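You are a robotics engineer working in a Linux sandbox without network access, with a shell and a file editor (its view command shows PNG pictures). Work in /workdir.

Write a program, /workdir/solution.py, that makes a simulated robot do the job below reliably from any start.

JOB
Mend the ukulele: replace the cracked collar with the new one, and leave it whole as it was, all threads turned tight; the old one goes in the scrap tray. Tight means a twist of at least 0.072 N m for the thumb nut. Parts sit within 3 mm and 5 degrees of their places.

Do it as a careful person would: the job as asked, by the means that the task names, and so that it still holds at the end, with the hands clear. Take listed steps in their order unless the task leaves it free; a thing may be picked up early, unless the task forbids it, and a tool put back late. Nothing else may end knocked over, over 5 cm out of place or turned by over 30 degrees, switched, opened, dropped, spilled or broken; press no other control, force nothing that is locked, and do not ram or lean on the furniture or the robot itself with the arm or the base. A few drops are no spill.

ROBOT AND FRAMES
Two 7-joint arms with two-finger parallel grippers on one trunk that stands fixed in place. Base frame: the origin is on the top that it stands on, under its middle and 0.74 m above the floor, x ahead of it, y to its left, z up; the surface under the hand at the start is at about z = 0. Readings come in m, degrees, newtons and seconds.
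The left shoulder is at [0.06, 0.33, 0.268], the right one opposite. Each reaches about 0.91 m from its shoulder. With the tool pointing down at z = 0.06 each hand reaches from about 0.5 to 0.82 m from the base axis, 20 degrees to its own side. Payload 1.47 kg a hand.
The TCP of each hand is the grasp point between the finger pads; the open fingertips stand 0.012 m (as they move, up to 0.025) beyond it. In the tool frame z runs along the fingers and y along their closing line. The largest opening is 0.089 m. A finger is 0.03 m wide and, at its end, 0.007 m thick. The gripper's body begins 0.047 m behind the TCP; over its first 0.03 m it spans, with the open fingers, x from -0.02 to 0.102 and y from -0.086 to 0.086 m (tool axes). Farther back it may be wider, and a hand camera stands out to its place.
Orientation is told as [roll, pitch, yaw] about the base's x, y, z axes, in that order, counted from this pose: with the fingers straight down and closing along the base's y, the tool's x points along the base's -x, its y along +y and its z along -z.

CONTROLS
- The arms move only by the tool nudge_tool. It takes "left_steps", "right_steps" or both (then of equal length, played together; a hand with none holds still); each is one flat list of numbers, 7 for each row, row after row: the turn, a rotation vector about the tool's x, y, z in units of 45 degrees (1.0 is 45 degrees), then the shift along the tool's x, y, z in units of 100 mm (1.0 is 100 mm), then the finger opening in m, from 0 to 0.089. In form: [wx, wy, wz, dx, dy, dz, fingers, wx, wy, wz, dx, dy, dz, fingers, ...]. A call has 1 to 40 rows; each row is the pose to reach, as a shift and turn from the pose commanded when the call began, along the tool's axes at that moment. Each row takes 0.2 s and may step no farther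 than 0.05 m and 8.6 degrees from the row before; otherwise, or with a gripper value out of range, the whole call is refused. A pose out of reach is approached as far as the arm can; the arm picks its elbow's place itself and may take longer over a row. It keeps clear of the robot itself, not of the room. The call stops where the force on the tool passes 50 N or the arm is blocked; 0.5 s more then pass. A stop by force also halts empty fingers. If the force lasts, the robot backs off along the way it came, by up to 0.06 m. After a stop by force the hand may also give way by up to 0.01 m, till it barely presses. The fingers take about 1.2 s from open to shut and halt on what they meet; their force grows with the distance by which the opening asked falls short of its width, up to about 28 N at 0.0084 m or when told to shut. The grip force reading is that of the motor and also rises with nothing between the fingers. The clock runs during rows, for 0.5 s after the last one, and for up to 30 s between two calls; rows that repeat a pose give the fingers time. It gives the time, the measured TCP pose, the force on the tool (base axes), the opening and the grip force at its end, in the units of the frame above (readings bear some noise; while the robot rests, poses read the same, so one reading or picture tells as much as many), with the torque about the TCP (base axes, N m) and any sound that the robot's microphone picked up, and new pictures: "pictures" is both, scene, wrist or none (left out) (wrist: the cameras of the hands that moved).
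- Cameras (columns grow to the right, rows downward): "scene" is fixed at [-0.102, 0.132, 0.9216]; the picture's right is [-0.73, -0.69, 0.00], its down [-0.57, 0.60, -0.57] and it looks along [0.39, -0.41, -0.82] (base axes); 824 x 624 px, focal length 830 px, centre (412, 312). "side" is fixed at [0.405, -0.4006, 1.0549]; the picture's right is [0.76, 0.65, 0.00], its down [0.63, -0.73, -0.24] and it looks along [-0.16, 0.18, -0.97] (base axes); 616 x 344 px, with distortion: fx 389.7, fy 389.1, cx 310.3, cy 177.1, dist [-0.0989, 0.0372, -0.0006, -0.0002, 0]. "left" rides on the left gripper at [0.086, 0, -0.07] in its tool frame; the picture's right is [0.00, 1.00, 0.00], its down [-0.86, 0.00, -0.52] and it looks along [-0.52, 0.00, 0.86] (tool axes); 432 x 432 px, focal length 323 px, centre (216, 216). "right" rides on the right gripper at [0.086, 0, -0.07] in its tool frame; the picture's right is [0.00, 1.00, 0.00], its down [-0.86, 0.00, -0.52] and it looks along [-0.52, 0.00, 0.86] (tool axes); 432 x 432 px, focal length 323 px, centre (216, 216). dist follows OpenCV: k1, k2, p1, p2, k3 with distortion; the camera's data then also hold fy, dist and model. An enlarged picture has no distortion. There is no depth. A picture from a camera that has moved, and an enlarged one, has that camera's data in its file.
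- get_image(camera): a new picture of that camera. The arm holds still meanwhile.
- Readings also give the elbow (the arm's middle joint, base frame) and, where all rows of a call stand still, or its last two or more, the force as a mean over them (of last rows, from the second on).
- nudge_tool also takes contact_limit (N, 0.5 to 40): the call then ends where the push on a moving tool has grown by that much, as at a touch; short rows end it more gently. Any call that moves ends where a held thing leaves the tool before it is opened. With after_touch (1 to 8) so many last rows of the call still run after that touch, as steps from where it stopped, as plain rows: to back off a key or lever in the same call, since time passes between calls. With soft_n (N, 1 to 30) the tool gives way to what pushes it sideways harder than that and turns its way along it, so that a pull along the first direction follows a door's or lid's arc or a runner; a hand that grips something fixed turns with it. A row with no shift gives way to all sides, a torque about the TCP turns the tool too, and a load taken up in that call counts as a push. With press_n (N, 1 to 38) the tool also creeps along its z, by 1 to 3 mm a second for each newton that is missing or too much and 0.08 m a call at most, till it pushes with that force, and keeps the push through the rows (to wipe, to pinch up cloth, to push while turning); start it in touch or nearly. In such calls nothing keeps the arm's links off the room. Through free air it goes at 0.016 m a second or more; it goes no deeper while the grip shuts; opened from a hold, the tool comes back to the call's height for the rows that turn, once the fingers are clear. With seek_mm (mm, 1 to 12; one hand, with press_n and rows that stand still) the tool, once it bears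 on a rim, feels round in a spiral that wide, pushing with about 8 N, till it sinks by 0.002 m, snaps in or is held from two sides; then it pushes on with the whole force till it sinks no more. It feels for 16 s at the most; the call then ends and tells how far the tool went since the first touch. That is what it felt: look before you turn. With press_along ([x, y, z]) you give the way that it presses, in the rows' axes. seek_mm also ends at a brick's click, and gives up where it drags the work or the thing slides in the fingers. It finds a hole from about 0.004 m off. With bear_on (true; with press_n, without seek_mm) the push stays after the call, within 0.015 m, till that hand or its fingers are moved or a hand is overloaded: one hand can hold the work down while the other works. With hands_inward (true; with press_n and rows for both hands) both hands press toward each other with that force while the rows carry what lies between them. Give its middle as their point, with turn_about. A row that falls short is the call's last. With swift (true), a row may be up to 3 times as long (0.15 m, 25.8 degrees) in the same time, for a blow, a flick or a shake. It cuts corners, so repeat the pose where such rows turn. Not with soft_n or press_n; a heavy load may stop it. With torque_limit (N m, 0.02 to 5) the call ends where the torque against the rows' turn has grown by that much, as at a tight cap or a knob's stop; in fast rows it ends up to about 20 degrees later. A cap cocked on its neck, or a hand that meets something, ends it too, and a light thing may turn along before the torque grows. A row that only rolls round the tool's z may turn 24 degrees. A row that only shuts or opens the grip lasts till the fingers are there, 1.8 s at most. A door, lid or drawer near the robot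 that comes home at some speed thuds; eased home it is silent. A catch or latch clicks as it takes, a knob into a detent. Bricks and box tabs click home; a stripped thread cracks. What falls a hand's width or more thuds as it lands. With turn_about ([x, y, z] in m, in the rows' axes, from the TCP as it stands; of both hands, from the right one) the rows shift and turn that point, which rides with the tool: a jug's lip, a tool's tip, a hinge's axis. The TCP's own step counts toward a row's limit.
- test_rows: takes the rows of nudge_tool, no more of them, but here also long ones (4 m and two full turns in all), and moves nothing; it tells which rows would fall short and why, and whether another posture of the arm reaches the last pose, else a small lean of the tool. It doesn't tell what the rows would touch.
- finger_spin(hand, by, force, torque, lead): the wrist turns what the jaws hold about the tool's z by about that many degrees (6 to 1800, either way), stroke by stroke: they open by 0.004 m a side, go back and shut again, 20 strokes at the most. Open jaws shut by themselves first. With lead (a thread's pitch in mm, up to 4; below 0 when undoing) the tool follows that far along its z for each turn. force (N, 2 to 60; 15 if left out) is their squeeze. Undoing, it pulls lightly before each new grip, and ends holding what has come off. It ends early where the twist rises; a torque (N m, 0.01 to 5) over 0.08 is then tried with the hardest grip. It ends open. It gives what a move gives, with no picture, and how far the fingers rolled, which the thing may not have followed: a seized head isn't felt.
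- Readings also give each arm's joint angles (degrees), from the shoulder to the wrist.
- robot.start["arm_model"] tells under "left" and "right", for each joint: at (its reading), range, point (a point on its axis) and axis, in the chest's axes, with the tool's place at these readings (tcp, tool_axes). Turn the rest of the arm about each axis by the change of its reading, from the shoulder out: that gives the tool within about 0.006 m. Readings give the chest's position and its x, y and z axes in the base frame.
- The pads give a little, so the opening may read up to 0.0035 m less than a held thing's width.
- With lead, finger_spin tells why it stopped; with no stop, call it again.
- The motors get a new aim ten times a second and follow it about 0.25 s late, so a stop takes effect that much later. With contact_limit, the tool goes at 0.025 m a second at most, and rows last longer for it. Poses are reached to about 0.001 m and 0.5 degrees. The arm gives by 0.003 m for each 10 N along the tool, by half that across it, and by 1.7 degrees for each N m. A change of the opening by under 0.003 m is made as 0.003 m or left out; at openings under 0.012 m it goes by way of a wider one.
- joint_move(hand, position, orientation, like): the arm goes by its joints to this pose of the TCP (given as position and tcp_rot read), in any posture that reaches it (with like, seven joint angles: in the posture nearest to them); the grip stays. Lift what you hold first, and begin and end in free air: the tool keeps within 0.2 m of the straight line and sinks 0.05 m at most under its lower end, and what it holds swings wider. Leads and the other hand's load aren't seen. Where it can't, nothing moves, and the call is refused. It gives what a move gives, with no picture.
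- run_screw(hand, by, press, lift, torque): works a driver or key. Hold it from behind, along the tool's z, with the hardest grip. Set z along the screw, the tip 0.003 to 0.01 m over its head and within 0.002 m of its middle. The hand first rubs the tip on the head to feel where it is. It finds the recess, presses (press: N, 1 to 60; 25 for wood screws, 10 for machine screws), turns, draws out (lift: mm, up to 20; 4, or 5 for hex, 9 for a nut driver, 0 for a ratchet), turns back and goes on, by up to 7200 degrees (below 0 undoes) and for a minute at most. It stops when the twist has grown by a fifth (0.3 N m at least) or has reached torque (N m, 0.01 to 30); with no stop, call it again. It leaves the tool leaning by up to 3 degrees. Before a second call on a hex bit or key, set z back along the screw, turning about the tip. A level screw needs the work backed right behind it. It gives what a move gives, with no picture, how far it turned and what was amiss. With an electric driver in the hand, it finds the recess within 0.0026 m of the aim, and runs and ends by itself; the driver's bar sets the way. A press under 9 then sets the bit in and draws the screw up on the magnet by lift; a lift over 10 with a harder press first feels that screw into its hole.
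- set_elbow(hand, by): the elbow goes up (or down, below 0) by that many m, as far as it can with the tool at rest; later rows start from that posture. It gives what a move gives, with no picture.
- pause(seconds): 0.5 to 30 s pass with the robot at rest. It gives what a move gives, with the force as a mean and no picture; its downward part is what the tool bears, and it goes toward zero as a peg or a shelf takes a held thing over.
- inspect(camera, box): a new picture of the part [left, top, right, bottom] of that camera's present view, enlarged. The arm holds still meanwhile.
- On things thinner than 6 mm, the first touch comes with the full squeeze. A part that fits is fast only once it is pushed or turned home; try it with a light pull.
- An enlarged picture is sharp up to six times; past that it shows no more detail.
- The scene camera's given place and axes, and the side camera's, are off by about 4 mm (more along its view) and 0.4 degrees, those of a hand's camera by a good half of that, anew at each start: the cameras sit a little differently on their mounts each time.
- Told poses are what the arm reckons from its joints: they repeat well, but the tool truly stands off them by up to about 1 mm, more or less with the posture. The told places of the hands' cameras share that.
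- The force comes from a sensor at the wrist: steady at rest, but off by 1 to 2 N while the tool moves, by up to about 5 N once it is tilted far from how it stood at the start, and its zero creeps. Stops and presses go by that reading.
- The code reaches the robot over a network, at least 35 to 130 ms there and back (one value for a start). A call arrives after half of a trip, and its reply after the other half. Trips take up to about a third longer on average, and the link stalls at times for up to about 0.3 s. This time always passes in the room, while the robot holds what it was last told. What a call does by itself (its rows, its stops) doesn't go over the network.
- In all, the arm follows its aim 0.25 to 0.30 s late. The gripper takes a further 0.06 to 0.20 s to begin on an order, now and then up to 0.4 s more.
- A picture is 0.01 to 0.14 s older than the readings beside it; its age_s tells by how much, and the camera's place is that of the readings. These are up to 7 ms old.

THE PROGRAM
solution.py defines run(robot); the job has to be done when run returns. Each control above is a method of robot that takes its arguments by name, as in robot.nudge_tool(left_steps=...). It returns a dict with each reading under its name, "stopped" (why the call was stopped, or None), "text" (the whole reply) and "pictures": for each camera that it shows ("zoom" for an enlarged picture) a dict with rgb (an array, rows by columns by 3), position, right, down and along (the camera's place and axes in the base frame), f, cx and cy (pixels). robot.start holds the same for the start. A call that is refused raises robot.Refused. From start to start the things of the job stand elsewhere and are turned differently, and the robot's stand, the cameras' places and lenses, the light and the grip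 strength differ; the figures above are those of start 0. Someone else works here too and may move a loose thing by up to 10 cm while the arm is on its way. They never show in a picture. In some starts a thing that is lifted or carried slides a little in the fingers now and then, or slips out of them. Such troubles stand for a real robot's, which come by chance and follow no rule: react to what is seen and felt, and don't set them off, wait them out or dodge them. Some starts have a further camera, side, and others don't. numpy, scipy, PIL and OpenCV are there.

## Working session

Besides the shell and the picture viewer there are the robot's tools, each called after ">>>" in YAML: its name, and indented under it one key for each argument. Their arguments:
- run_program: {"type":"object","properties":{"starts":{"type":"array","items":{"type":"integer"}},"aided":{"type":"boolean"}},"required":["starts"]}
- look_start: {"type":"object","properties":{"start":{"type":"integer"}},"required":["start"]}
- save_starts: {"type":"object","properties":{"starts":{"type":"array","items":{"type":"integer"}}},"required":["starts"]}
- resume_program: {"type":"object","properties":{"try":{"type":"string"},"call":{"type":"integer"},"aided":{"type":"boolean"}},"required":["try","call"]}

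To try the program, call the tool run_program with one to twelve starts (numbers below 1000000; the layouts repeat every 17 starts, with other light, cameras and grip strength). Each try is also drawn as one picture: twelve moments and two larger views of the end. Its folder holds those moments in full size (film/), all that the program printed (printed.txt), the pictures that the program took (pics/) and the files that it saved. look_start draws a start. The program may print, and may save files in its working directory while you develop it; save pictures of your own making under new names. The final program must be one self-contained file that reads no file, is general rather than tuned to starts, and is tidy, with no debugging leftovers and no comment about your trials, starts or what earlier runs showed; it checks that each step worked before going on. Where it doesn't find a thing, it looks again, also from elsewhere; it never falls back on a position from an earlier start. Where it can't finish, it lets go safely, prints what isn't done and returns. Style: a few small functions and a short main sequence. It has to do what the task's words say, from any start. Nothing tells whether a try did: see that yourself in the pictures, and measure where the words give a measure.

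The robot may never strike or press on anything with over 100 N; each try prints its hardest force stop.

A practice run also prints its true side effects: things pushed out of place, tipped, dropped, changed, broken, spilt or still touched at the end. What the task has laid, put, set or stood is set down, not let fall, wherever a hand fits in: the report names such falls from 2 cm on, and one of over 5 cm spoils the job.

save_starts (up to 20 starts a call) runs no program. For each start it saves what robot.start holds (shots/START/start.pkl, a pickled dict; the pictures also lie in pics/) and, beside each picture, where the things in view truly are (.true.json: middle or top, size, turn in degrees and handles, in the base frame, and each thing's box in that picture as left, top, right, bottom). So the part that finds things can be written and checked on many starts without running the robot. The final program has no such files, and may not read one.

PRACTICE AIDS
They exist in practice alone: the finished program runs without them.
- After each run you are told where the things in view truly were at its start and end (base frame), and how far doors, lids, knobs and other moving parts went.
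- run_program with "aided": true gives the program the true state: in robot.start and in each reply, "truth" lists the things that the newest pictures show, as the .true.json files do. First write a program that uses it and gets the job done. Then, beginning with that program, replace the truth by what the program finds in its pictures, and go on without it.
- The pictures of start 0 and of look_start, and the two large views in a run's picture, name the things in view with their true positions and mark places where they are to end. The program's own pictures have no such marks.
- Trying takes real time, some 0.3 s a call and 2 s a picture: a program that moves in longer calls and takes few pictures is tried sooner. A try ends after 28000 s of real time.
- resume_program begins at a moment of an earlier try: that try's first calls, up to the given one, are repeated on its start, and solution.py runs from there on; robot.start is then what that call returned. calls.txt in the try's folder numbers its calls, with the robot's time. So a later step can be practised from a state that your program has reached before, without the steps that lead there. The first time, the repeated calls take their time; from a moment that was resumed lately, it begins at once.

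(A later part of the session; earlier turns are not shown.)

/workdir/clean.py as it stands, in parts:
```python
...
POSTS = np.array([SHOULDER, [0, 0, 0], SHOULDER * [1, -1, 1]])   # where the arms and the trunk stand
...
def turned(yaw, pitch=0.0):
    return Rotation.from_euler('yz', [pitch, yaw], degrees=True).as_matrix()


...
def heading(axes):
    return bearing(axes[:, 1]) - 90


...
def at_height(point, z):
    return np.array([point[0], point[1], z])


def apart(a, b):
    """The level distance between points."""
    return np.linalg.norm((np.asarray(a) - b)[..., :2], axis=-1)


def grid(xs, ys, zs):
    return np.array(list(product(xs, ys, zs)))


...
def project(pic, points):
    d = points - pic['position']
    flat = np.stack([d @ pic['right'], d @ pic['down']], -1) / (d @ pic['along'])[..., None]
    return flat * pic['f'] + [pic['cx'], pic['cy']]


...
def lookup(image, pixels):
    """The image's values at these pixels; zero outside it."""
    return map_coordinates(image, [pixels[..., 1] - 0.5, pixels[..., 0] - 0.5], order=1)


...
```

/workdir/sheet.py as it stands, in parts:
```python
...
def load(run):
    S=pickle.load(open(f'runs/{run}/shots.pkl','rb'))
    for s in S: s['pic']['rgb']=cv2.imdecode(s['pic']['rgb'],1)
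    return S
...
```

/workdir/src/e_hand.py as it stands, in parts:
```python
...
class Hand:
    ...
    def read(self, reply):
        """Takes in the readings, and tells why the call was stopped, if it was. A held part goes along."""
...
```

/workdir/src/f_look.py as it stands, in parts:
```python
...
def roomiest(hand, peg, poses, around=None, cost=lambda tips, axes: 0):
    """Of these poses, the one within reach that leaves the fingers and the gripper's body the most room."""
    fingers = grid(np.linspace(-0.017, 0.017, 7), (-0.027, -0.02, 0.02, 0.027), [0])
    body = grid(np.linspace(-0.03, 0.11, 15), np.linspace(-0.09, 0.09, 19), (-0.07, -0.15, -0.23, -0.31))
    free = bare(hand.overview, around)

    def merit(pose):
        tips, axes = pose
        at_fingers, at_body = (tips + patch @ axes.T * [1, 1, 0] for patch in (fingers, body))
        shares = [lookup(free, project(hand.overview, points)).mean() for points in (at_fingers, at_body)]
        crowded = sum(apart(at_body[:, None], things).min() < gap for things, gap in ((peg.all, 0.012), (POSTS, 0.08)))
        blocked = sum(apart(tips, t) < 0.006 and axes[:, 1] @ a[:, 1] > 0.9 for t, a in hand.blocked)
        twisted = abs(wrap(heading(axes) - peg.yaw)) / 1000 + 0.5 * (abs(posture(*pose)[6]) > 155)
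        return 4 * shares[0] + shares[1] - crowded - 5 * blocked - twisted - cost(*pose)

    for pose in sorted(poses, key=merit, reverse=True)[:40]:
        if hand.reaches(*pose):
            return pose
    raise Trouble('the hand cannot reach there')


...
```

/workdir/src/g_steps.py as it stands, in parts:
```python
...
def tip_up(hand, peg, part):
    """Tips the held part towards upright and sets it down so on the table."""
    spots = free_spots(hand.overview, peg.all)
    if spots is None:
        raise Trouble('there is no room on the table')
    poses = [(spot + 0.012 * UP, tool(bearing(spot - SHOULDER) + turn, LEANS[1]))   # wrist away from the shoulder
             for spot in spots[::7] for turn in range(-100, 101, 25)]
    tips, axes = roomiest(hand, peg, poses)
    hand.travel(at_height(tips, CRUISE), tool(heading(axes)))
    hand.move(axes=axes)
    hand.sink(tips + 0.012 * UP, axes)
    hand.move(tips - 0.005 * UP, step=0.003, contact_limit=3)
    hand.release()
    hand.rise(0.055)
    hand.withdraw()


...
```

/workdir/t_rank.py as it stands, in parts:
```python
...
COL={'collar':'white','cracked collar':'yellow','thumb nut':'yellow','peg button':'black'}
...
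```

```bash
cd /workdir; python3 - <<'E'
s=open('src/f_look.py').read()
s=s.replace("body = grid(np.linspace(-0.03, 0.11, 15), np.linspace(-0.09, 0.09, 19), (-0.07, -0.15, -0.23, -0.31))","body = grid(np.linspace(-0.04, 0.11, 11), np.linspace(-0.09, 0.09, 13), np.linspace(-0.07, -0.31, 13))")
s=s.replace('''        at_fingers, at_body = (tips + patch @ axes.T * [1, 1, 0] for patch in (fingers, body))
        shares = [lookup(free, project(hand.overview, points)).mean() for points in (at_fingers, at_body)]
        crowded = sum(apart(at_body[:, None], things).min() < gap for things, gap in ((peg.all, 0.012), (POSTS, 0.08)))
''','''        shares = [lookup(free, project(hand.overview, tips + patch @ axes.T * [1, 1, 0])).mean()
                  for patch in (fingers, body)]
        bulk = (tips + body @ axes.T)[:, None]
        crowded = np.count_nonzero([np.linalg.norm(bulk - peg.all, axis=2).min() < 0.016,
                                    apart(bulk, POSTS).min() < 0.07])
''')
open('src/f_look.py','w').write(s)
s=open('src/g_steps.py').read()
s=s.replace('''    """Tips the held part towards upright and sets it down so on the table."""
''','''    """Tips the held part towards upright and sets it down so on the table."""
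    def stray(tips, axes):   # the wrist is to stay over the open ground round the pegs
        return 25 * max(0, apart(tips - 0.27 * axes[:, 2], peg.all.mean(0)) - 0.14)

''')
s=s.replace("    tips, axes = roomiest(hand, peg, poses)\n","    tips, axes = roomiest(hand, peg, poses, cost=stray)\n")
s=s.replace("for spot in spots[::7] for turn in range(-100, 101, 25)]","for spot in spots[::3] for turn in range(-100, 101, 20)]")
open('src/g_steps.py','w').write(s)
E
./build.sh; cat > t_lean.py <<'E'
from t_rank import *
import json,time
class Stop(Exception): pass
leaf={}
for lay in range(17):
    for f in glob.glob(f'shots/{lay}/pics/*.true.json'):
        for t in json.load(open(f))['things']:
            if t['name']=='leaflet': leaf[lay]=t
def leaflet_pts(t):
    u=np.linspace(-.21,.21,22); h=np.linspace(0,1,20)
    P=np.array([[a,-0.0965+0.193*b,0.265*b] for a in u for b in h]); return P@turned(t['yaw']).T+at_height(t['centre'],0)
done=set(); 
for run,i,pic,truth in items:
    lay=int(run.split('start')[1])%17
    nuts=np.array([t['centre'] for t in truth if t['name']=='thumb nut' and t['centre'][2]>0.05])
    if len(nuts)!=3 or lay not in leaf: continue
    key=(lay,tuple(pic['position'].round(1)),sum(t['name'] in COL and t['centre'][2]<0.03 for t in truth))
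    if key in done or sum(k[0]==lay for k in done)>3: continue
    done.add(key)
    got=[]
    def travel(*a): raise Stop
    def reaches(*p): got.append(p); return True
    hand=SimpleNamespace(overview=pic,blocked=[],reaches=reaches,travel=travel); peg=SimpleNamespace(all=nuts,yaw=45 if lay in(2,12) else 0)
    t0=time.time()
    try: tip_up(hand,peg,None)
    except Stop: pass
    except Trouble as e: print(lay,e); continue
    tips,axes=got[0]; line=tips-np.linspace(0.07,0.33,27)[:,None]*axes[:,2]
    d=lambda P: np.linalg.norm(line[:,None]-P,axis=2).min().round(3)
    print(lay,i,tips[:2].round(2),round(heading(axes)),'leaf',d(leaflet_pts(leaf[lay])),'pegs',d(nuts),'posts',apart(line[:,None],POSTS).min().round(3),'w',apart(line[20],nuts.mean(0)).round(2),end=' | ' if len(done)%2 else '\n')
print(time.time()-t0)
E
python3 t_lean.py
```

```text
765 clean.py
246
0 16 [ 0.14 -0.02] 3 leaf 0.182 pegs 0.116 posts 0.196 w 0.13 | 0 21 [ 0.14 -0.01] -17 leaf 0.207 pegs 0.087 posts 0.195 w 0.07
0 26 [0.16 0.01] -33 leaf 0.224 pegs 0.075 posts 0.207 w 0.04 | 1 15 [ 0.14 -0.23] 18 leaf 0.165 pegs 0.082 posts 0.177 w 0.1
1 20 [ 0.15 -0.24] 19 leaf 0.157 pegs 0.088 posts 0.178 w 0.12 | 1 25 [ 0.16 -0.23] 0 leaf 0.121 pegs 0.113 posts 0.185 w 0.17
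2 12 [0.28 0.08] -129 leaf 0.083 pegs 0.126 posts 0.169 w 0.13 | 2 24 [0.29 0.09] -126 leaf 0.074 pegs 0.125 posts 0.181 w 0.11
2 29 [0.28 0.08] -129 leaf 0.083 pegs 0.126 posts 0.169 w 0.13 | 3 16 [ 0.14 -0.13] -40 leaf 0.309 pegs 0.109 posts 0.204 w 0.13
3 21 [0.32 0.11] -80 leaf 0.236 pegs 0.096 posts 0.334 w 0.05 | 3 26 [ 0.14 -0.13] -40 leaf 0.309 pegs 0.109 posts 0.204 w 0.13
4 15 [0.34 0.09] -101 leaf 0.11 pegs 0.095 posts 0.284 w 0.09 | 4 20 [0.35 0.09] -100 leaf 0.102 pegs 0.105 posts 0.296 w 0.1
4 25 [0.38 0.08] -138 leaf 0.106 pegs 0.081 posts 0.209 w 0.02 | 5 16 [0.37 0.08] -139 leaf 0.217 pegs 0.122 posts 0.196 w 0.14
5 21 [0.31 0.11] -121 leaf 0.266 pegs 0.132 posts 0.208 w 0.14 | 5 26 [0.31 0.1 ] -123 leaf 0.265 pegs 0.127 posts 0.207 w 0.14
5 34 [0.32 0.1 ] -121 leaf 0.254 pegs 0.12 posts 0.221 w 0.13 | 6 14 [0.41 0.07] -117 leaf 0.102 pegs 0.126 posts 0.287 w 0.09
6 19 [0.4  0.08] -116 leaf 0.114 pegs 0.122 posts 0.286 w 0.09 | 6 24 [0.38 0.08] -98 leaf 0.113 pegs 0.144 posts 0.322 w 0.13
6 33 [0.41 0.08] -116 leaf 0.106 pegs 0.13 posts 0.296 w 0.1 | 7 15 [0.37 0.09] -138 leaf 0.211 pegs 0.128 posts 0.197 w 0.14
7 20 [0.18 0.02] -9 leaf 0.196 pegs 0.126 posts 0.235 w 0.14 | 7 25 [0.22 0.04] -21 leaf 0.174 pegs 0.12 posts 0.272 w 0.14
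7 34 [0.38 0.09] -137 leaf 0.202 pegs 0.123 posts 0.209 w 0.13 | 8 16 [0.32 0.11] -80 leaf 0.162 pegs 0.114 posts 0.334 w 0.09
8 21 [0.34 0.09] -81 leaf 0.141 pegs 0.115 posts 0.351 w 0.1 | 11 16 [ 0.14 -0.01] 3 leaf 0.23 pegs 0.126 posts 0.195 w 0.14
11 21 [0.31 0.1 ] -123 leaf 0.258 pegs 0.127 posts 0.207 w 0.14 | 11 26 [ 0.14 -0.01] 3 leaf 0.23 pegs 0.126 posts 0.195 w 0.14
11 33 [ 0.14 -0.01] 3 leaf 0.23 pegs 0.126 posts 0.195 w 0.14 | 12 14 [0.27 0.05] -133 leaf 0.119 pegs 0.117 posts 0.163 w 0.14
12 19 [0.27 0.05] -133 leaf 0.119 pegs 0.117 posts 0.163 w 0.14 | 12 24 [0.28 0.05] -92 leaf 0.1 pegs 0.067 posts 0.243 w 0.02
12 33 [0.28 0.03] -54 leaf 0.086 pegs 0.119 posts 0.313 w 0.15 | 13 16 [ 0.14 -0.13] -40 leaf 0.237 pegs 0.109 posts 0.204 w 0.13
13 21 [ 0.14 -0.04] -18 leaf 0.195 pegs 0.064 posts 0.201 w 0.04 | 13 26 [0.27 0.06] -92 leaf 0.209 pegs 0.069 posts 0.239 w 0.06
15 16 [0.34 0.08] -82 leaf 0.168 pegs 0.107 posts 0.349 w 0.1 | 15 21 [0.33 0.1 ] -80 leaf 0.18 pegs 0.114 posts 0.342 w 0.1
15 26 [0.33 0.1 ] -80 leaf 0.18 pegs 0.114 posts 0.342 w 0.1 | 16 14 [ 0.14 -0.13] -40 leaf 0.253 pegs 0.109 posts 0.204 w 0.13
8 27 [0.3  0.09] -85 leaf 0.182 pegs 0.086 posts 0.307 w 0.05 | 8 32 [0.33 0.09] -82 leaf 0.151 pegs 0.106 posts 0.34 w 0.09
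9 16 [ 0.14 -0.04] 2 leaf 0.18 pegs 0.037 posts 0.199 w 0.1 | 9 21 [ 0.14 -0.22] 18 leaf 0.186 pegs 0.074 posts 0.184 w 0.1
9 26 [ 0.14 -0.06] 22 leaf 0.197 pegs 0.048 posts 0.195 w 0.12 | 9 15 [ 0.14 -0.23] 18 leaf 0.185 pegs 0.082 posts 0.177 w 0.1
16 21 [ 0.14 -0.13] -40 leaf 0.253 pegs 0.109 posts 0.204 w 0.13 | 16 26 [ 0.14 -0.18] -21 leaf 0.219 pegs 0.101 posts 0.185 w 0.12
0 26 [ 0.15 -0.02] 4 leaf 0.173 pegs 0.116 posts 0.206 w 0.14 | 0.6166298389434814
```

```bash
cd /workdir; ls; cat build.sh; wc -l src/*.py; cat src/a_head.py src/b_parts.py src/c_fit.py
```

```text
__pycache__
build.sh
clean.py
dev.py
dims.py
dims2.py
ex1.py
ex10.py
ex11.py
ex12.py
ex2.py
ex20.py
ex21.py
ex22.py
ex23.py
ex3.py
ex4.py
ex5.py
ex6.py
ex7.py
ex8.py
ex9.py
exp_base.py
fit0.py
lib0.py
mont.py
pics
rank_cache.pkl
runs
sheet.py
shots
show.py
solution.py
src
src_v1
src_v2
start0
summ.py
t_arm.py
t_col.py
t_find.py
t_fit.py
t_fit2.py
t_lean.py
t_rank.py
t_spot.py
t_spot2.py
t_top.py
t_yaw.py
view
#!/bin/bash
cd /workdir; cat src/[a-z]_*.py > clean.py
if [ "$1" = clean ]; then cp clean.py solution.py; else cat clean.py dev.py > solution.py; fi
python3 -m py_compile solution.py && wc -l clean.py
   68 src/a_head.py
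   56 src/b_parts.py
  101 src/c_fit.py
   76 src/d_find.py
  116 src/e_hand.py
  141 src/f_look.py
  207 src/g_steps.py
  765 total
"""Mends the ukulele: swaps the cracked collar of one tuning peg for the new one.

The left hand does the work and finds everything with its own camera. Lengths are in m and angles in degrees.
"""
from contextlib import suppress
from itertools import product
from operator import itemgetter
from types import SimpleNamespace

import cv2
import numpy as np
from scipy.ndimage import map_coordinates
from scipy.optimize import least_squares
from scipy.spatial.transform import Rotation

UP = np.array([0.0, 0.0, 1.0])
TIP = 0.0255                 # the fingertips stand this far beyond the TCP when they are near shut
OPEN = 0.089
CRUISE = 0.135               # the fingertips travel at this height
PEG_GRID = np.array([[x, y, 0] for x in (-0.021, 0.021) for y in (-0.0255, 0.0255)])   # across, along the neck
NUT_LEVEL = 0.0735           # about the height of the nuts' middles
TRAY_FLOOR = 0.004
THREAD = 0.0045              # the nut rests this far above its seat before it is turned
SHOULDER = np.array([0.06, 0.33, 0.268])
POSTS = np.array([SHOULDER, [0, 0, 0], SHOULDER * [1, -1, 1]])   # where the arms and the trunk stand
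TWIST = 0.115                # N m; tight is 0.072
LEANS = -20, 52              # a toppled part is gripped at one lean and let go at the other; it settles from there
PARKED = dict(position=[0.32, -0.71, 0.35], orientation=[0, 0, 35], like=[-140, 31, 106, 99, -30, 91, 113])
VIEWS = [(0.29, -0.05), (0.29, -0.15), (0.35, 0.06), (0.2, -0.02)]   # where to look down from


class Trouble(Exception):
    """A step did not work."""


def turned(yaw, pitch=0.0):
    return Rotation.from_euler('yz', [pitch, yaw], degrees=True).as_matrix()


def tool(yaw, pitch=0.0):
    """The tool's axes with the fingers down."""
    return turned(yaw, pitch) @ np.diag([-1.0, 1.0, -1.0])


def heading(axes):
    return bearing(axes[:, 1]) - 90


def bearing(way):
    return np.degrees(np.arctan2(way[1], way[0]))


def wrap(angle, period=360):
    return (angle + period / 2) % period - period / 2


def at_height(point, z):
    return np.array([point[0], point[1], z])


def apart(a, b):
    """The level distance between points."""
    return np.linalg.norm((np.asarray(a) - b)[..., :2], axis=-1)


def grid(xs, ys, zs):
    return np.array(list(product(xs, ys, zs)))


# ---------------------------------------------------------------- the parts' shapes

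def ring(a, b, z, corners=32, power=2.0, phase=0.0):
    """A level loop with the half axes a and b at the height z, all given in mm."""
    angle = (np.arange(corners) + phase) * 2 * np.pi / corners
    c, s = np.cos(angle), np.sin(angle)
    r = (abs(c) ** power + abs(s) ** power) ** (-1 / power)
    return np.column_stack([a * r * c, b * r * s, np.full(corners, z)]) / 1000


def lathe(corners, *profile):
    return [ring(r, r, z, corners) for r, z in profile]


class Part:
    """A part's shape about its middle, bore along z, the ways it can rest, and the pose in which it was last seen."""

    def __init__(self, name, colour, rings, bore, keyed=False, threaded=False):
        self.name, self.colour, self.rings, self.bore = name, colour, rings, bore
        self.keyed, self.threaded, self.reversible = keyed, threaded, keyed or threaded
        self.body = np.vstack(rings)
        _, self.width, self.height = np.ptp(self.body, axis=0)
        self.upright = [turned(yaw) for yaw in range(0, 180 if keyed else 360 // len(rings[0]), 6)]
        self.toppled = [[turned(yaw, 90) @ turned(roll) for yaw in range(0, 180 if self.reversible else 360, 6)]
                        for roll in ((0, 90) if keyed else (15,))] + [[turned(0, 180)]] * (not self.reversible)
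        self.centre, self.axes, self.seen, self.home = None, np.eye(3), False, None

    def span(self, direction):
        return np.ptp(self.body @ self.axes.T @ direction)

    def stands(self):
        return self.axes[2, 2] > 0.7

    def grips(self):
        """The tool's axes that suit the part as it rests."""
        yaws = heading(self.axes) + np.arange(0, 360, 180 if self.keyed else 15)
        if abs(self.axes[2, 2]) < 0.7:
            yaws = bearing(self.axes[:, 2]) + np.array([0, 180])
        return [tool(yaw, 0 if self.stands() else LEANS[0]) for yaw in yaws]

    def grip_near(self, axes):
        return max(self.grips(), key=lambda grip: np.sum(grip * axes))

    def grip_cost(self, tips, axes):
        """A grip is best at the middle. Of a part on its side, the end that faces the camera will be tipped up."""
        return 30 * apart(tips, self.centre) + (not self.reversible and self.axes[:, 2] @ axes[:, 0] < -0.7)


def make_parts():
    nut = lathe(12, (6.15, 4.5), (6.82, 3.4), (6.82, -3.75), (6.2, -4.5)), ring(2.33, 2.33, 0)
    button = [ring(11.5, 6.15, z, power=3.5) for z in (8.5, -8.5)], ring(4.95, 3.46, 0, 4, phase=0.5)
    collar = lathe(36, (7.32, 5), (8.9, 2.86), (8.9, -4.3), (8.39, -5)), ring(3.67, 3.67, 0)
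    return (Part('thumb nut', 'yellow', *nut, threaded=True), Part('peg button', 'black', *button, keyed=True),
            Part('cracked collar', 'yellow', *collar), Part('new collar', 'white', *collar))


# ---------------------------------------------------------------- fitting a shape to a picture

def project(pic, points):
    d = points - pic['position']
    flat = np.stack([d @ pic['right'], d @ pic['down']], -1) / (d @ pic['along'])[..., None]
    return flat * pic['f'] + [pic['cx'], pic['cy']]


def unproject(pic, pixel, z):
    ray = pic['along'] * pic['f'] + pic['right'] * (pixel[0] - pic['cx']) + pic['down'] * (pixel[1] - pic['cy'])
    return pic['position'] + ray * (z - pic['position'][2]) / ray[2]


def scale(pic, point):
    """Pixels for each m at that point."""
    return pic['f'] / ((point - pic['position']) @ pic['along'])


def lookup(image, pixels):
    """The image's values at these pixels; zero outside it."""
    return map_coordinates(image, [pixels[..., 1] - 0.5, pixels[..., 0] - 0.5], order=1)


def edge_tensor(pic, blur):
    """The products xx, xy and yy of the colour gradient."""
    image = cv2.GaussianBlur(np.log(pic['rgb'].astype(np.float32) + 25), (0, 0), blur) * blur / 8
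    gx, gy = cv2.Sobel(image, -1, 1, 0), cv2.Sobel(image, -1, 0, 1)
    return [(a * b).mean(-1) for a, b in ((gx, gx), (gx, gy), (gy, gy))]


def outline(pic, part, centre, axes):
    """Points on the part's visible edges, in its own axes, with their pixels and their normals in the picture."""
    corners = project(pic, centre + part.body @ axes.T).astype(np.float32)
    loops = [part.body[cv2.convexHull(corners, returnPoints=False).ravel()]]
    sight = pic['position'] - centre
    facing = sight @ axes[:, 2] / np.linalg.norm(sight)
    if abs(facing) > 0.3:
        rim = part.rings[0 if facing > 0 else -1]
        loops += [rim, part.bore + UP * rim[0, 2]]
    points, ahead = [], []
    for loop in loops:
        loop = np.vstack([loop, loop[:1]])
        length = np.append(0, np.linalg.norm(np.diff(loop, axis=0), axis=1).cumsum())
        at = np.arange(0.0003, length[-1], 0.0006)
        for out, shift in ((points, 0), (ahead, -1e-5)):
            out.extend(np.column_stack([np.interp(at + shift, length, c) for c in loop.T]))
    pixels, further = (project(pic, centre + np.array(p) @ axes.T) for p in (points, ahead))
    normals = (further - pixels)[:, ::-1] * [1, -1]
    return np.array(points), pixels, normals / np.linalg.norm(normals, axis=1, keepdims=True)


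def match(pic, part, poses, reach):
    """The best of these poses, each also shifted by up to reach: (score up to 1, centre, axes)."""
    size = scale(pic, poses[0][0])
    xx, xy, yy = edge_tensor(pic, max(1, 0.0003 * size))
    cos2, sin2 = (np.pad(t / (xx + yy + 0.012 ** 2), 1) for t in (xx - yy, 2 * xy))
    steps = np.arange(-reach, reach + 1e-9, 0.0004) * size
    shifts = np.stack(np.meshgrid(steps, steps), -1).reshape(-1, 1, 2)
    found = []
    for centre, axes in poses:
        _, pixels, n = outline(pic, part, centre, axes)
        u, v = np.clip((pixels + shifts + 1).astype(int), 0, len(cos2) - 1).T
        score = ((n[:, 0] ** 2 - n[:, 1] ** 2) @ cos2[v, u] + 2 * n[:, 0] * n[:, 1] @ sin2[v, u]) / len(n)
        found.append((score.max(), unproject(pic, project(pic, centre) + shifts[score.argmax(), 0], centre[2]), axes))
    return max(found, key=itemgetter(0))


def refine(pic, part, centre, axes, held):
    """Draws the part's outline onto the nearest edges. A held part may tilt, and the pads hide its flanks."""
    tensor, size = edge_tensor(pic, 1.3), scale(pic, centre)
    prior = np.array([5, 5, 5, *[0.3 if held else 500] * 2, 0.3])

    def moved(x):
        return centre + x[:3], Rotation.from_rotvec(x[3:]).as_matrix() @ axes

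    def misfit(x):
        c, a = moved(x)
        return np.append(((project(pic, c + points @ a.T) - pixels) * n).sum(1) / size * 1000 - edge, x * prior)

    for reach in (1.0, 0.7, 0.5, 0.35, 0.35):
        points, pixels, n = outline(pic, part, centre, axes)
        steps = np.linspace(-reach, reach, 31)
        xx, xy, yy = (lookup(t, pixels + steps[:, None, None] * n * size / 1000) for t in tensor)
        strength = xx * n[:, 0] ** 2 + 2 * xy * n[:, 0] * n[:, 1] + yy * n[:, 1] ** 2
        peak = strength.argmax(0)
        good = (peak % 30 > 0) & (strength.max(0) > 0.008 ** 2)
        if held:
            good &= abs(points @ axes.T @ pic['right']) < part.width / 2 - 0.0005
        points, pixels, n, edge = points[good], pixels[good], n[good], steps[peak[good]]
        centre, axes = moved(least_squares(misfit, np.zeros(6), loss='soft_l1', f_scale=0.05, x_scale='jac').x)
    return centre, axes


def fit(pic, part, poses, reach, held=False):
    """Finds the part near one of these poses: (score up to 1, centre, axes)."""
    _, centre, axes = match(pic, part, poses, reach)
    centre, axes = refine(pic, part, centre, axes, held)
    on_table = -(part.body @ axes[2]).min()
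    return match(pic, part, [(unproject(pic, project(pic, centre), max(centre[2], on_table)), axes)], 0)
```

```bash
cd /workdir; cat src/d_find.py src/e_hand.py
```

```text
# ---------------------------------------------------------------- finding things by colour

def tint(pic, colour):
    """How strongly each pixel shows that colour, judged against the table's own."""
    r, g, b = np.moveaxis((pic['rgb'].astype(np.float32) + 4) / pic['table'], -1, 0)
    total = r + g + b
    return {'yellow': (g - b) / total, 'red': (r - g - 2 * np.maximum(g - b, 0)) / total,
            'white': np.log(np.minimum(r, b)), 'black': -np.log(np.maximum(r, b))}[colour]


def blobs(pic, colour, z):
    """How much each pixel looks like the middle of a small part of that colour at the height z."""
    size = scale(pic, UP * z + pic['position'] * [1, 1, 0])
    disc = cv2.getStructuringElement(cv2.MORPH_ELLIPSE, (int(0.028 * size) | 1,) * 2)
    small = cv2.morphologyEx(cv2.GaussianBlur(tint(pic, colour).clip(-0.15), (0, 0), 1), cv2.MORPH_TOPHAT, disc)
    return cv2.GaussianBlur(small, (0, 0), 0.005 * size) - cv2.GaussianBlur(small, (0, 0), 0.012 * size)


def peaks(image, count):
    """The pixels of the highest peaks."""
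    v, u = np.nonzero(image == cv2.dilate(image, np.ones((11, 11))))
    return np.column_stack([u, v])[np.argsort(-image[v, u])[:count]] + 0.5


def specks(pic, part):
    """Places that show the part's colour, the likeliest first: the strong ones and those near its last place."""
    image = blobs(pic, part.colour, 0)
    pixels = peaks(image, 60)
    places = np.array([unproject(pic, pixel, part.height / 2) for pixel in pixels])
    far = 0 if part.centre is None else apart(places, part.centre) / 0.12
    return list(places[np.argsort(-lookup(image, pixels) / (1 + far ** 2))[:14]])


def guess_nuts(pic):
    """The four places in the pegs' pattern that look most like brass nuts."""
    brass = blobs(pic, 'yellow', NUT_LEVEL)
    grids = np.array([unproject(pic, pixel, NUT_LEVEL) + (PEG_GRID - corner) @ turned(yaw).T
                      for pixel in peaks(brass, 12) for corner in PEG_GRID[:2] for yaw in range(0, 360, 3)])
    return grids[np.sqrt(lookup(brass, project(pic, grids)).clip(0)).sum(1).argmax()]


def scrap_tray(pic):
    """The middle of the red tray's floor, if all of the tray is in view."""
    red = (cv2.GaussianBlur(tint(pic, 'red'), (0, 0), 1) > 0.24).astype(np.uint8)
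    for contour in cv2.findContours(red, cv2.RETR_EXTERNAL, cv2.CHAIN_APPROX_SIMPLE)[0]:
        middle, sides, _ = cv2.minAreaRect(contour)
        middle = unproject(pic, np.add(middle, 0.5), 0.015)
        if np.allclose(np.sort(sides) / scale(pic, middle), (0.075, 0.1), atol=0.01):
            return at_height(middle, TRAY_FLOOR)


def bare(pic, around=None):
    """The pixels of the bare table, and of the bare surface round that point."""
    xx, _, yy = edge_tensor(pic, 1.0)
    smooth = cv2.erode((xx + yy < 0.028 ** 2).astype(np.uint8), np.ones((3, 3)))
    areas = cv2.connectedComponents(smooth, connectivity=4)[1]
    keep = [np.bincount(areas[areas > 0]).argmax()]
    if around is not None:
        u, v = project(pic, around + ring(20, 20, 0)).astype(int).clip(0, len(areas) - 1).T
        keep.append(np.bincount(areas[v, u], areas[v, u] > 0).argmax())
    return (np.isin(areas, keep) & (areas > 0)).astype(np.uint8)


def free_spots(pic, pegs):
    """Roomy places on the table, the best first: near the pegs, but not right beside them or the robot."""
    spots = grid(np.arange(0.14, 0.42, 0.01), np.arange(-0.24, 0.13, 0.01), [0])
    free, pixels, size = np.pad(bare(pic), 1), project(pic, spots) + 1, scale(pic, spots[0])
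    room = lookup(cv2.distanceTransform(free, cv2.DIST_L2, 5), pixels) / size
    openness = lookup(cv2.GaussianBlur(np.float32(free), (0, 0), 0.06 * size), pixels)
    to_pegs, to_posts = apart(spots[:, None], pegs), apart(spots[:, None], POSTS)
    merit = (room.clip(0, 0.05) + 0.05 * openness - 0.1 * to_pegs[:, 0]
             + 0.3 * to_pegs.min(1).clip(0, 0.095) + 0.4 * to_posts.min(1).clip(0, 0.22))
    order = [k for k in np.argsort(-merit) if room[k] > 0.035 and to_posts[k, 0] > 0.33]
    return spots[order] if order else None


# ---------------------------------------------------------------- the hand

def posture(tips, axes):
    """Roughly the joint angles for this pose with the elbow up, where it stays clear of the room."""
    swing, stretch = -bearing(tips - SHOULDER), apart(tips, SHOULDER) - 0.45
    return [swing, 190 * stretch, 0, 126 - 210 * stretch, 0, 54, wrap(heading(axes) + swing - 180)]


class Hand:
    """The left hand. It is moved by the place of its fingertips and the tool's axes, both in the base frame."""

    def __init__(self, robot):
        self.robot, self.opening, self.load = robot, OPEN, None
        self.read(robot.start)
        self.first = robot.start['pictures']['left'], self.tips, self.axes
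        self.camera_error, self.overview, self.blocked = np.zeros(3), None, []

    def read(self, reply):
        """Takes in the readings, and tells why the call was stopped, if it was. A held part goes along."""
        axes = Rotation.from_euler('xyz', reply['left_tcp_rot'], degrees=True).as_matrix() @ tool(0)
        tips = reply['left_position'] + TIP * axes[:, 2]
        if self.load:
            turn = axes @ self.axes.T
            self.load.centre, self.load.axes = tips + turn @ (self.load.centre - self.tips), turn @ self.load.axes
        self.aim = self.tips, self.axes = tips, axes
        self.gap = reply['left_finger_gap']
        if self.load and self.gap < self.load.width / 2:
            lost, self.load = self.load, None
            lost.seen = False
            self.move(opening=0.035)
            raise Trouble(f'the {lost.name} slipped out')
        return reply.get('stopped')

    def arrive(self, reply, tips, axes):
        stopped = self.read(reply)
        if stopped or np.linalg.norm(tips - self.tips) > 0.004:
            raise Trouble(stopped or 'the hand fell short')
        self.aim = tips, axes

    def rows(self, tips, axes, step):
        """Rows that lead straight to that pose and rest there."""
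        (start, before), rows = self.aim, []
        shift, turn = before.T @ (tips - start), Rotation.from_matrix(before.T @ axes).as_rotvec(degrees=True)
        count = min(int(max(np.linalg.norm(shift) / step, np.linalg.norm(turn) / 8.5)) + 1, 39)
        for t in np.append(np.arange(1, count + 1) / count, 1):
            swing = TIP * (Rotation.from_rotvec(turn * t, degrees=True).apply(UP) - UP)
            rows += [*turn * t / 45, *(shift * t - swing) * 10, self.opening]
        return rows

    def reaches(self, tips, axes):
        text = self.robot.test_rows(left_steps=self.rows(tips, axes, 0.04))['text']
        return 'fall short' not in text or 'another posture' in text

    def move(self, tips=None, axes=None, opening=None, step=0.04, **feel):
        """Goes there in a straight line. With a limit or a press in feel it may end early; it tells if it did."""
        tips, axes = self.aim[0] if tips is None else tips, self.aim[1] if axes is None else axes
        self.opening = self.opening if opening is None else opening
        reply = self.robot.nudge_tool(left_steps=self.rows(tips, axes, step), **feel)
        if not feel:
            return self.arrive(reply, tips, axes)
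        stopped = self.read(reply)
        if 'press_n' not in feel:
            self.aim = at_height(tips, self.tips[2]) if stopped else tips, axes
        return stopped

    def travel(self, tips, axes, opening=None):
        """Goes there by the joints, high over everything on the table."""
        over = at_height(tips, max(tips[2], CRUISE))
        self.rise(CRUISE)
        try:
            reply = self.robot.joint_move(
                hand='left', position=list(over - TIP * axes[:, 2]), like=posture(tips, axes),
                orientation=list(Rotation.from_matrix(axes @ tool(0).T).as_euler('xyz', degrees=True)))
        except self.robot.Refused:
            self.blocked.append((tips, axes))
            raise Trouble('the hand cannot get there') from None
        self.arrive(reply, over, axes)
        self.move(tips, axes, opening)

    def sink(self, tips, axes):
        """Lowers the open fingers gently; a pose that they cannot get down to is not tried again."""
        self.move(tips, axes, step=0.005, contact_limit=5)
        if self.tips[2] > tips[2] + 0.002:
            self.blocked.append((tips, axes))
            raise Trouble('something is in the way of the fingers')

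    def release(self):
        self.load = None
        self.move(opening=self.gap + 0.012)

    def rise(self, z):
        if self.aim[0][2] < z:
            self.move(at_height(self.aim[0], z))

    def withdraw(self):
        tips, axes = self.aim
        self.move(at_height(tips, max(tips[2], CRUISE)), tool(heading(axes)))

    def look_down(self):
        pic = self.robot.get_image(camera='left')['pictures']['left']
        self.overview = dict(pic, position=pic['position'] - self.axes @ self.camera_error,
                             table=np.median(pic['rgb'], axis=(0, 1)).astype(np.float32) + 4)
        return self.overview

    def look_at(self, point, half=0.024):
        """An enlarged picture from the hand's camera that reaches this far round the point."""
        pic, tips, axes = self.first
        point = tips + axes @ self.axes.T @ (point - self.tips) + axes @ self.camera_error
        middle = len(pic['rgb']) / 2
        half = np.clip(half * scale(pic, point), middle / 6, middle)
        u, v = project(pic, point).clip(half, 2 * middle - half)
        box = [int(u - half), int(v - half), int(u + half), int(v + half)]
        pic = self.robot.inspect(camera='left', box=box)['pictures']['zoom']
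        return dict(pic, position=pic['position'] - self.axes @ self.camera_error, table=self.overview['table'])
```

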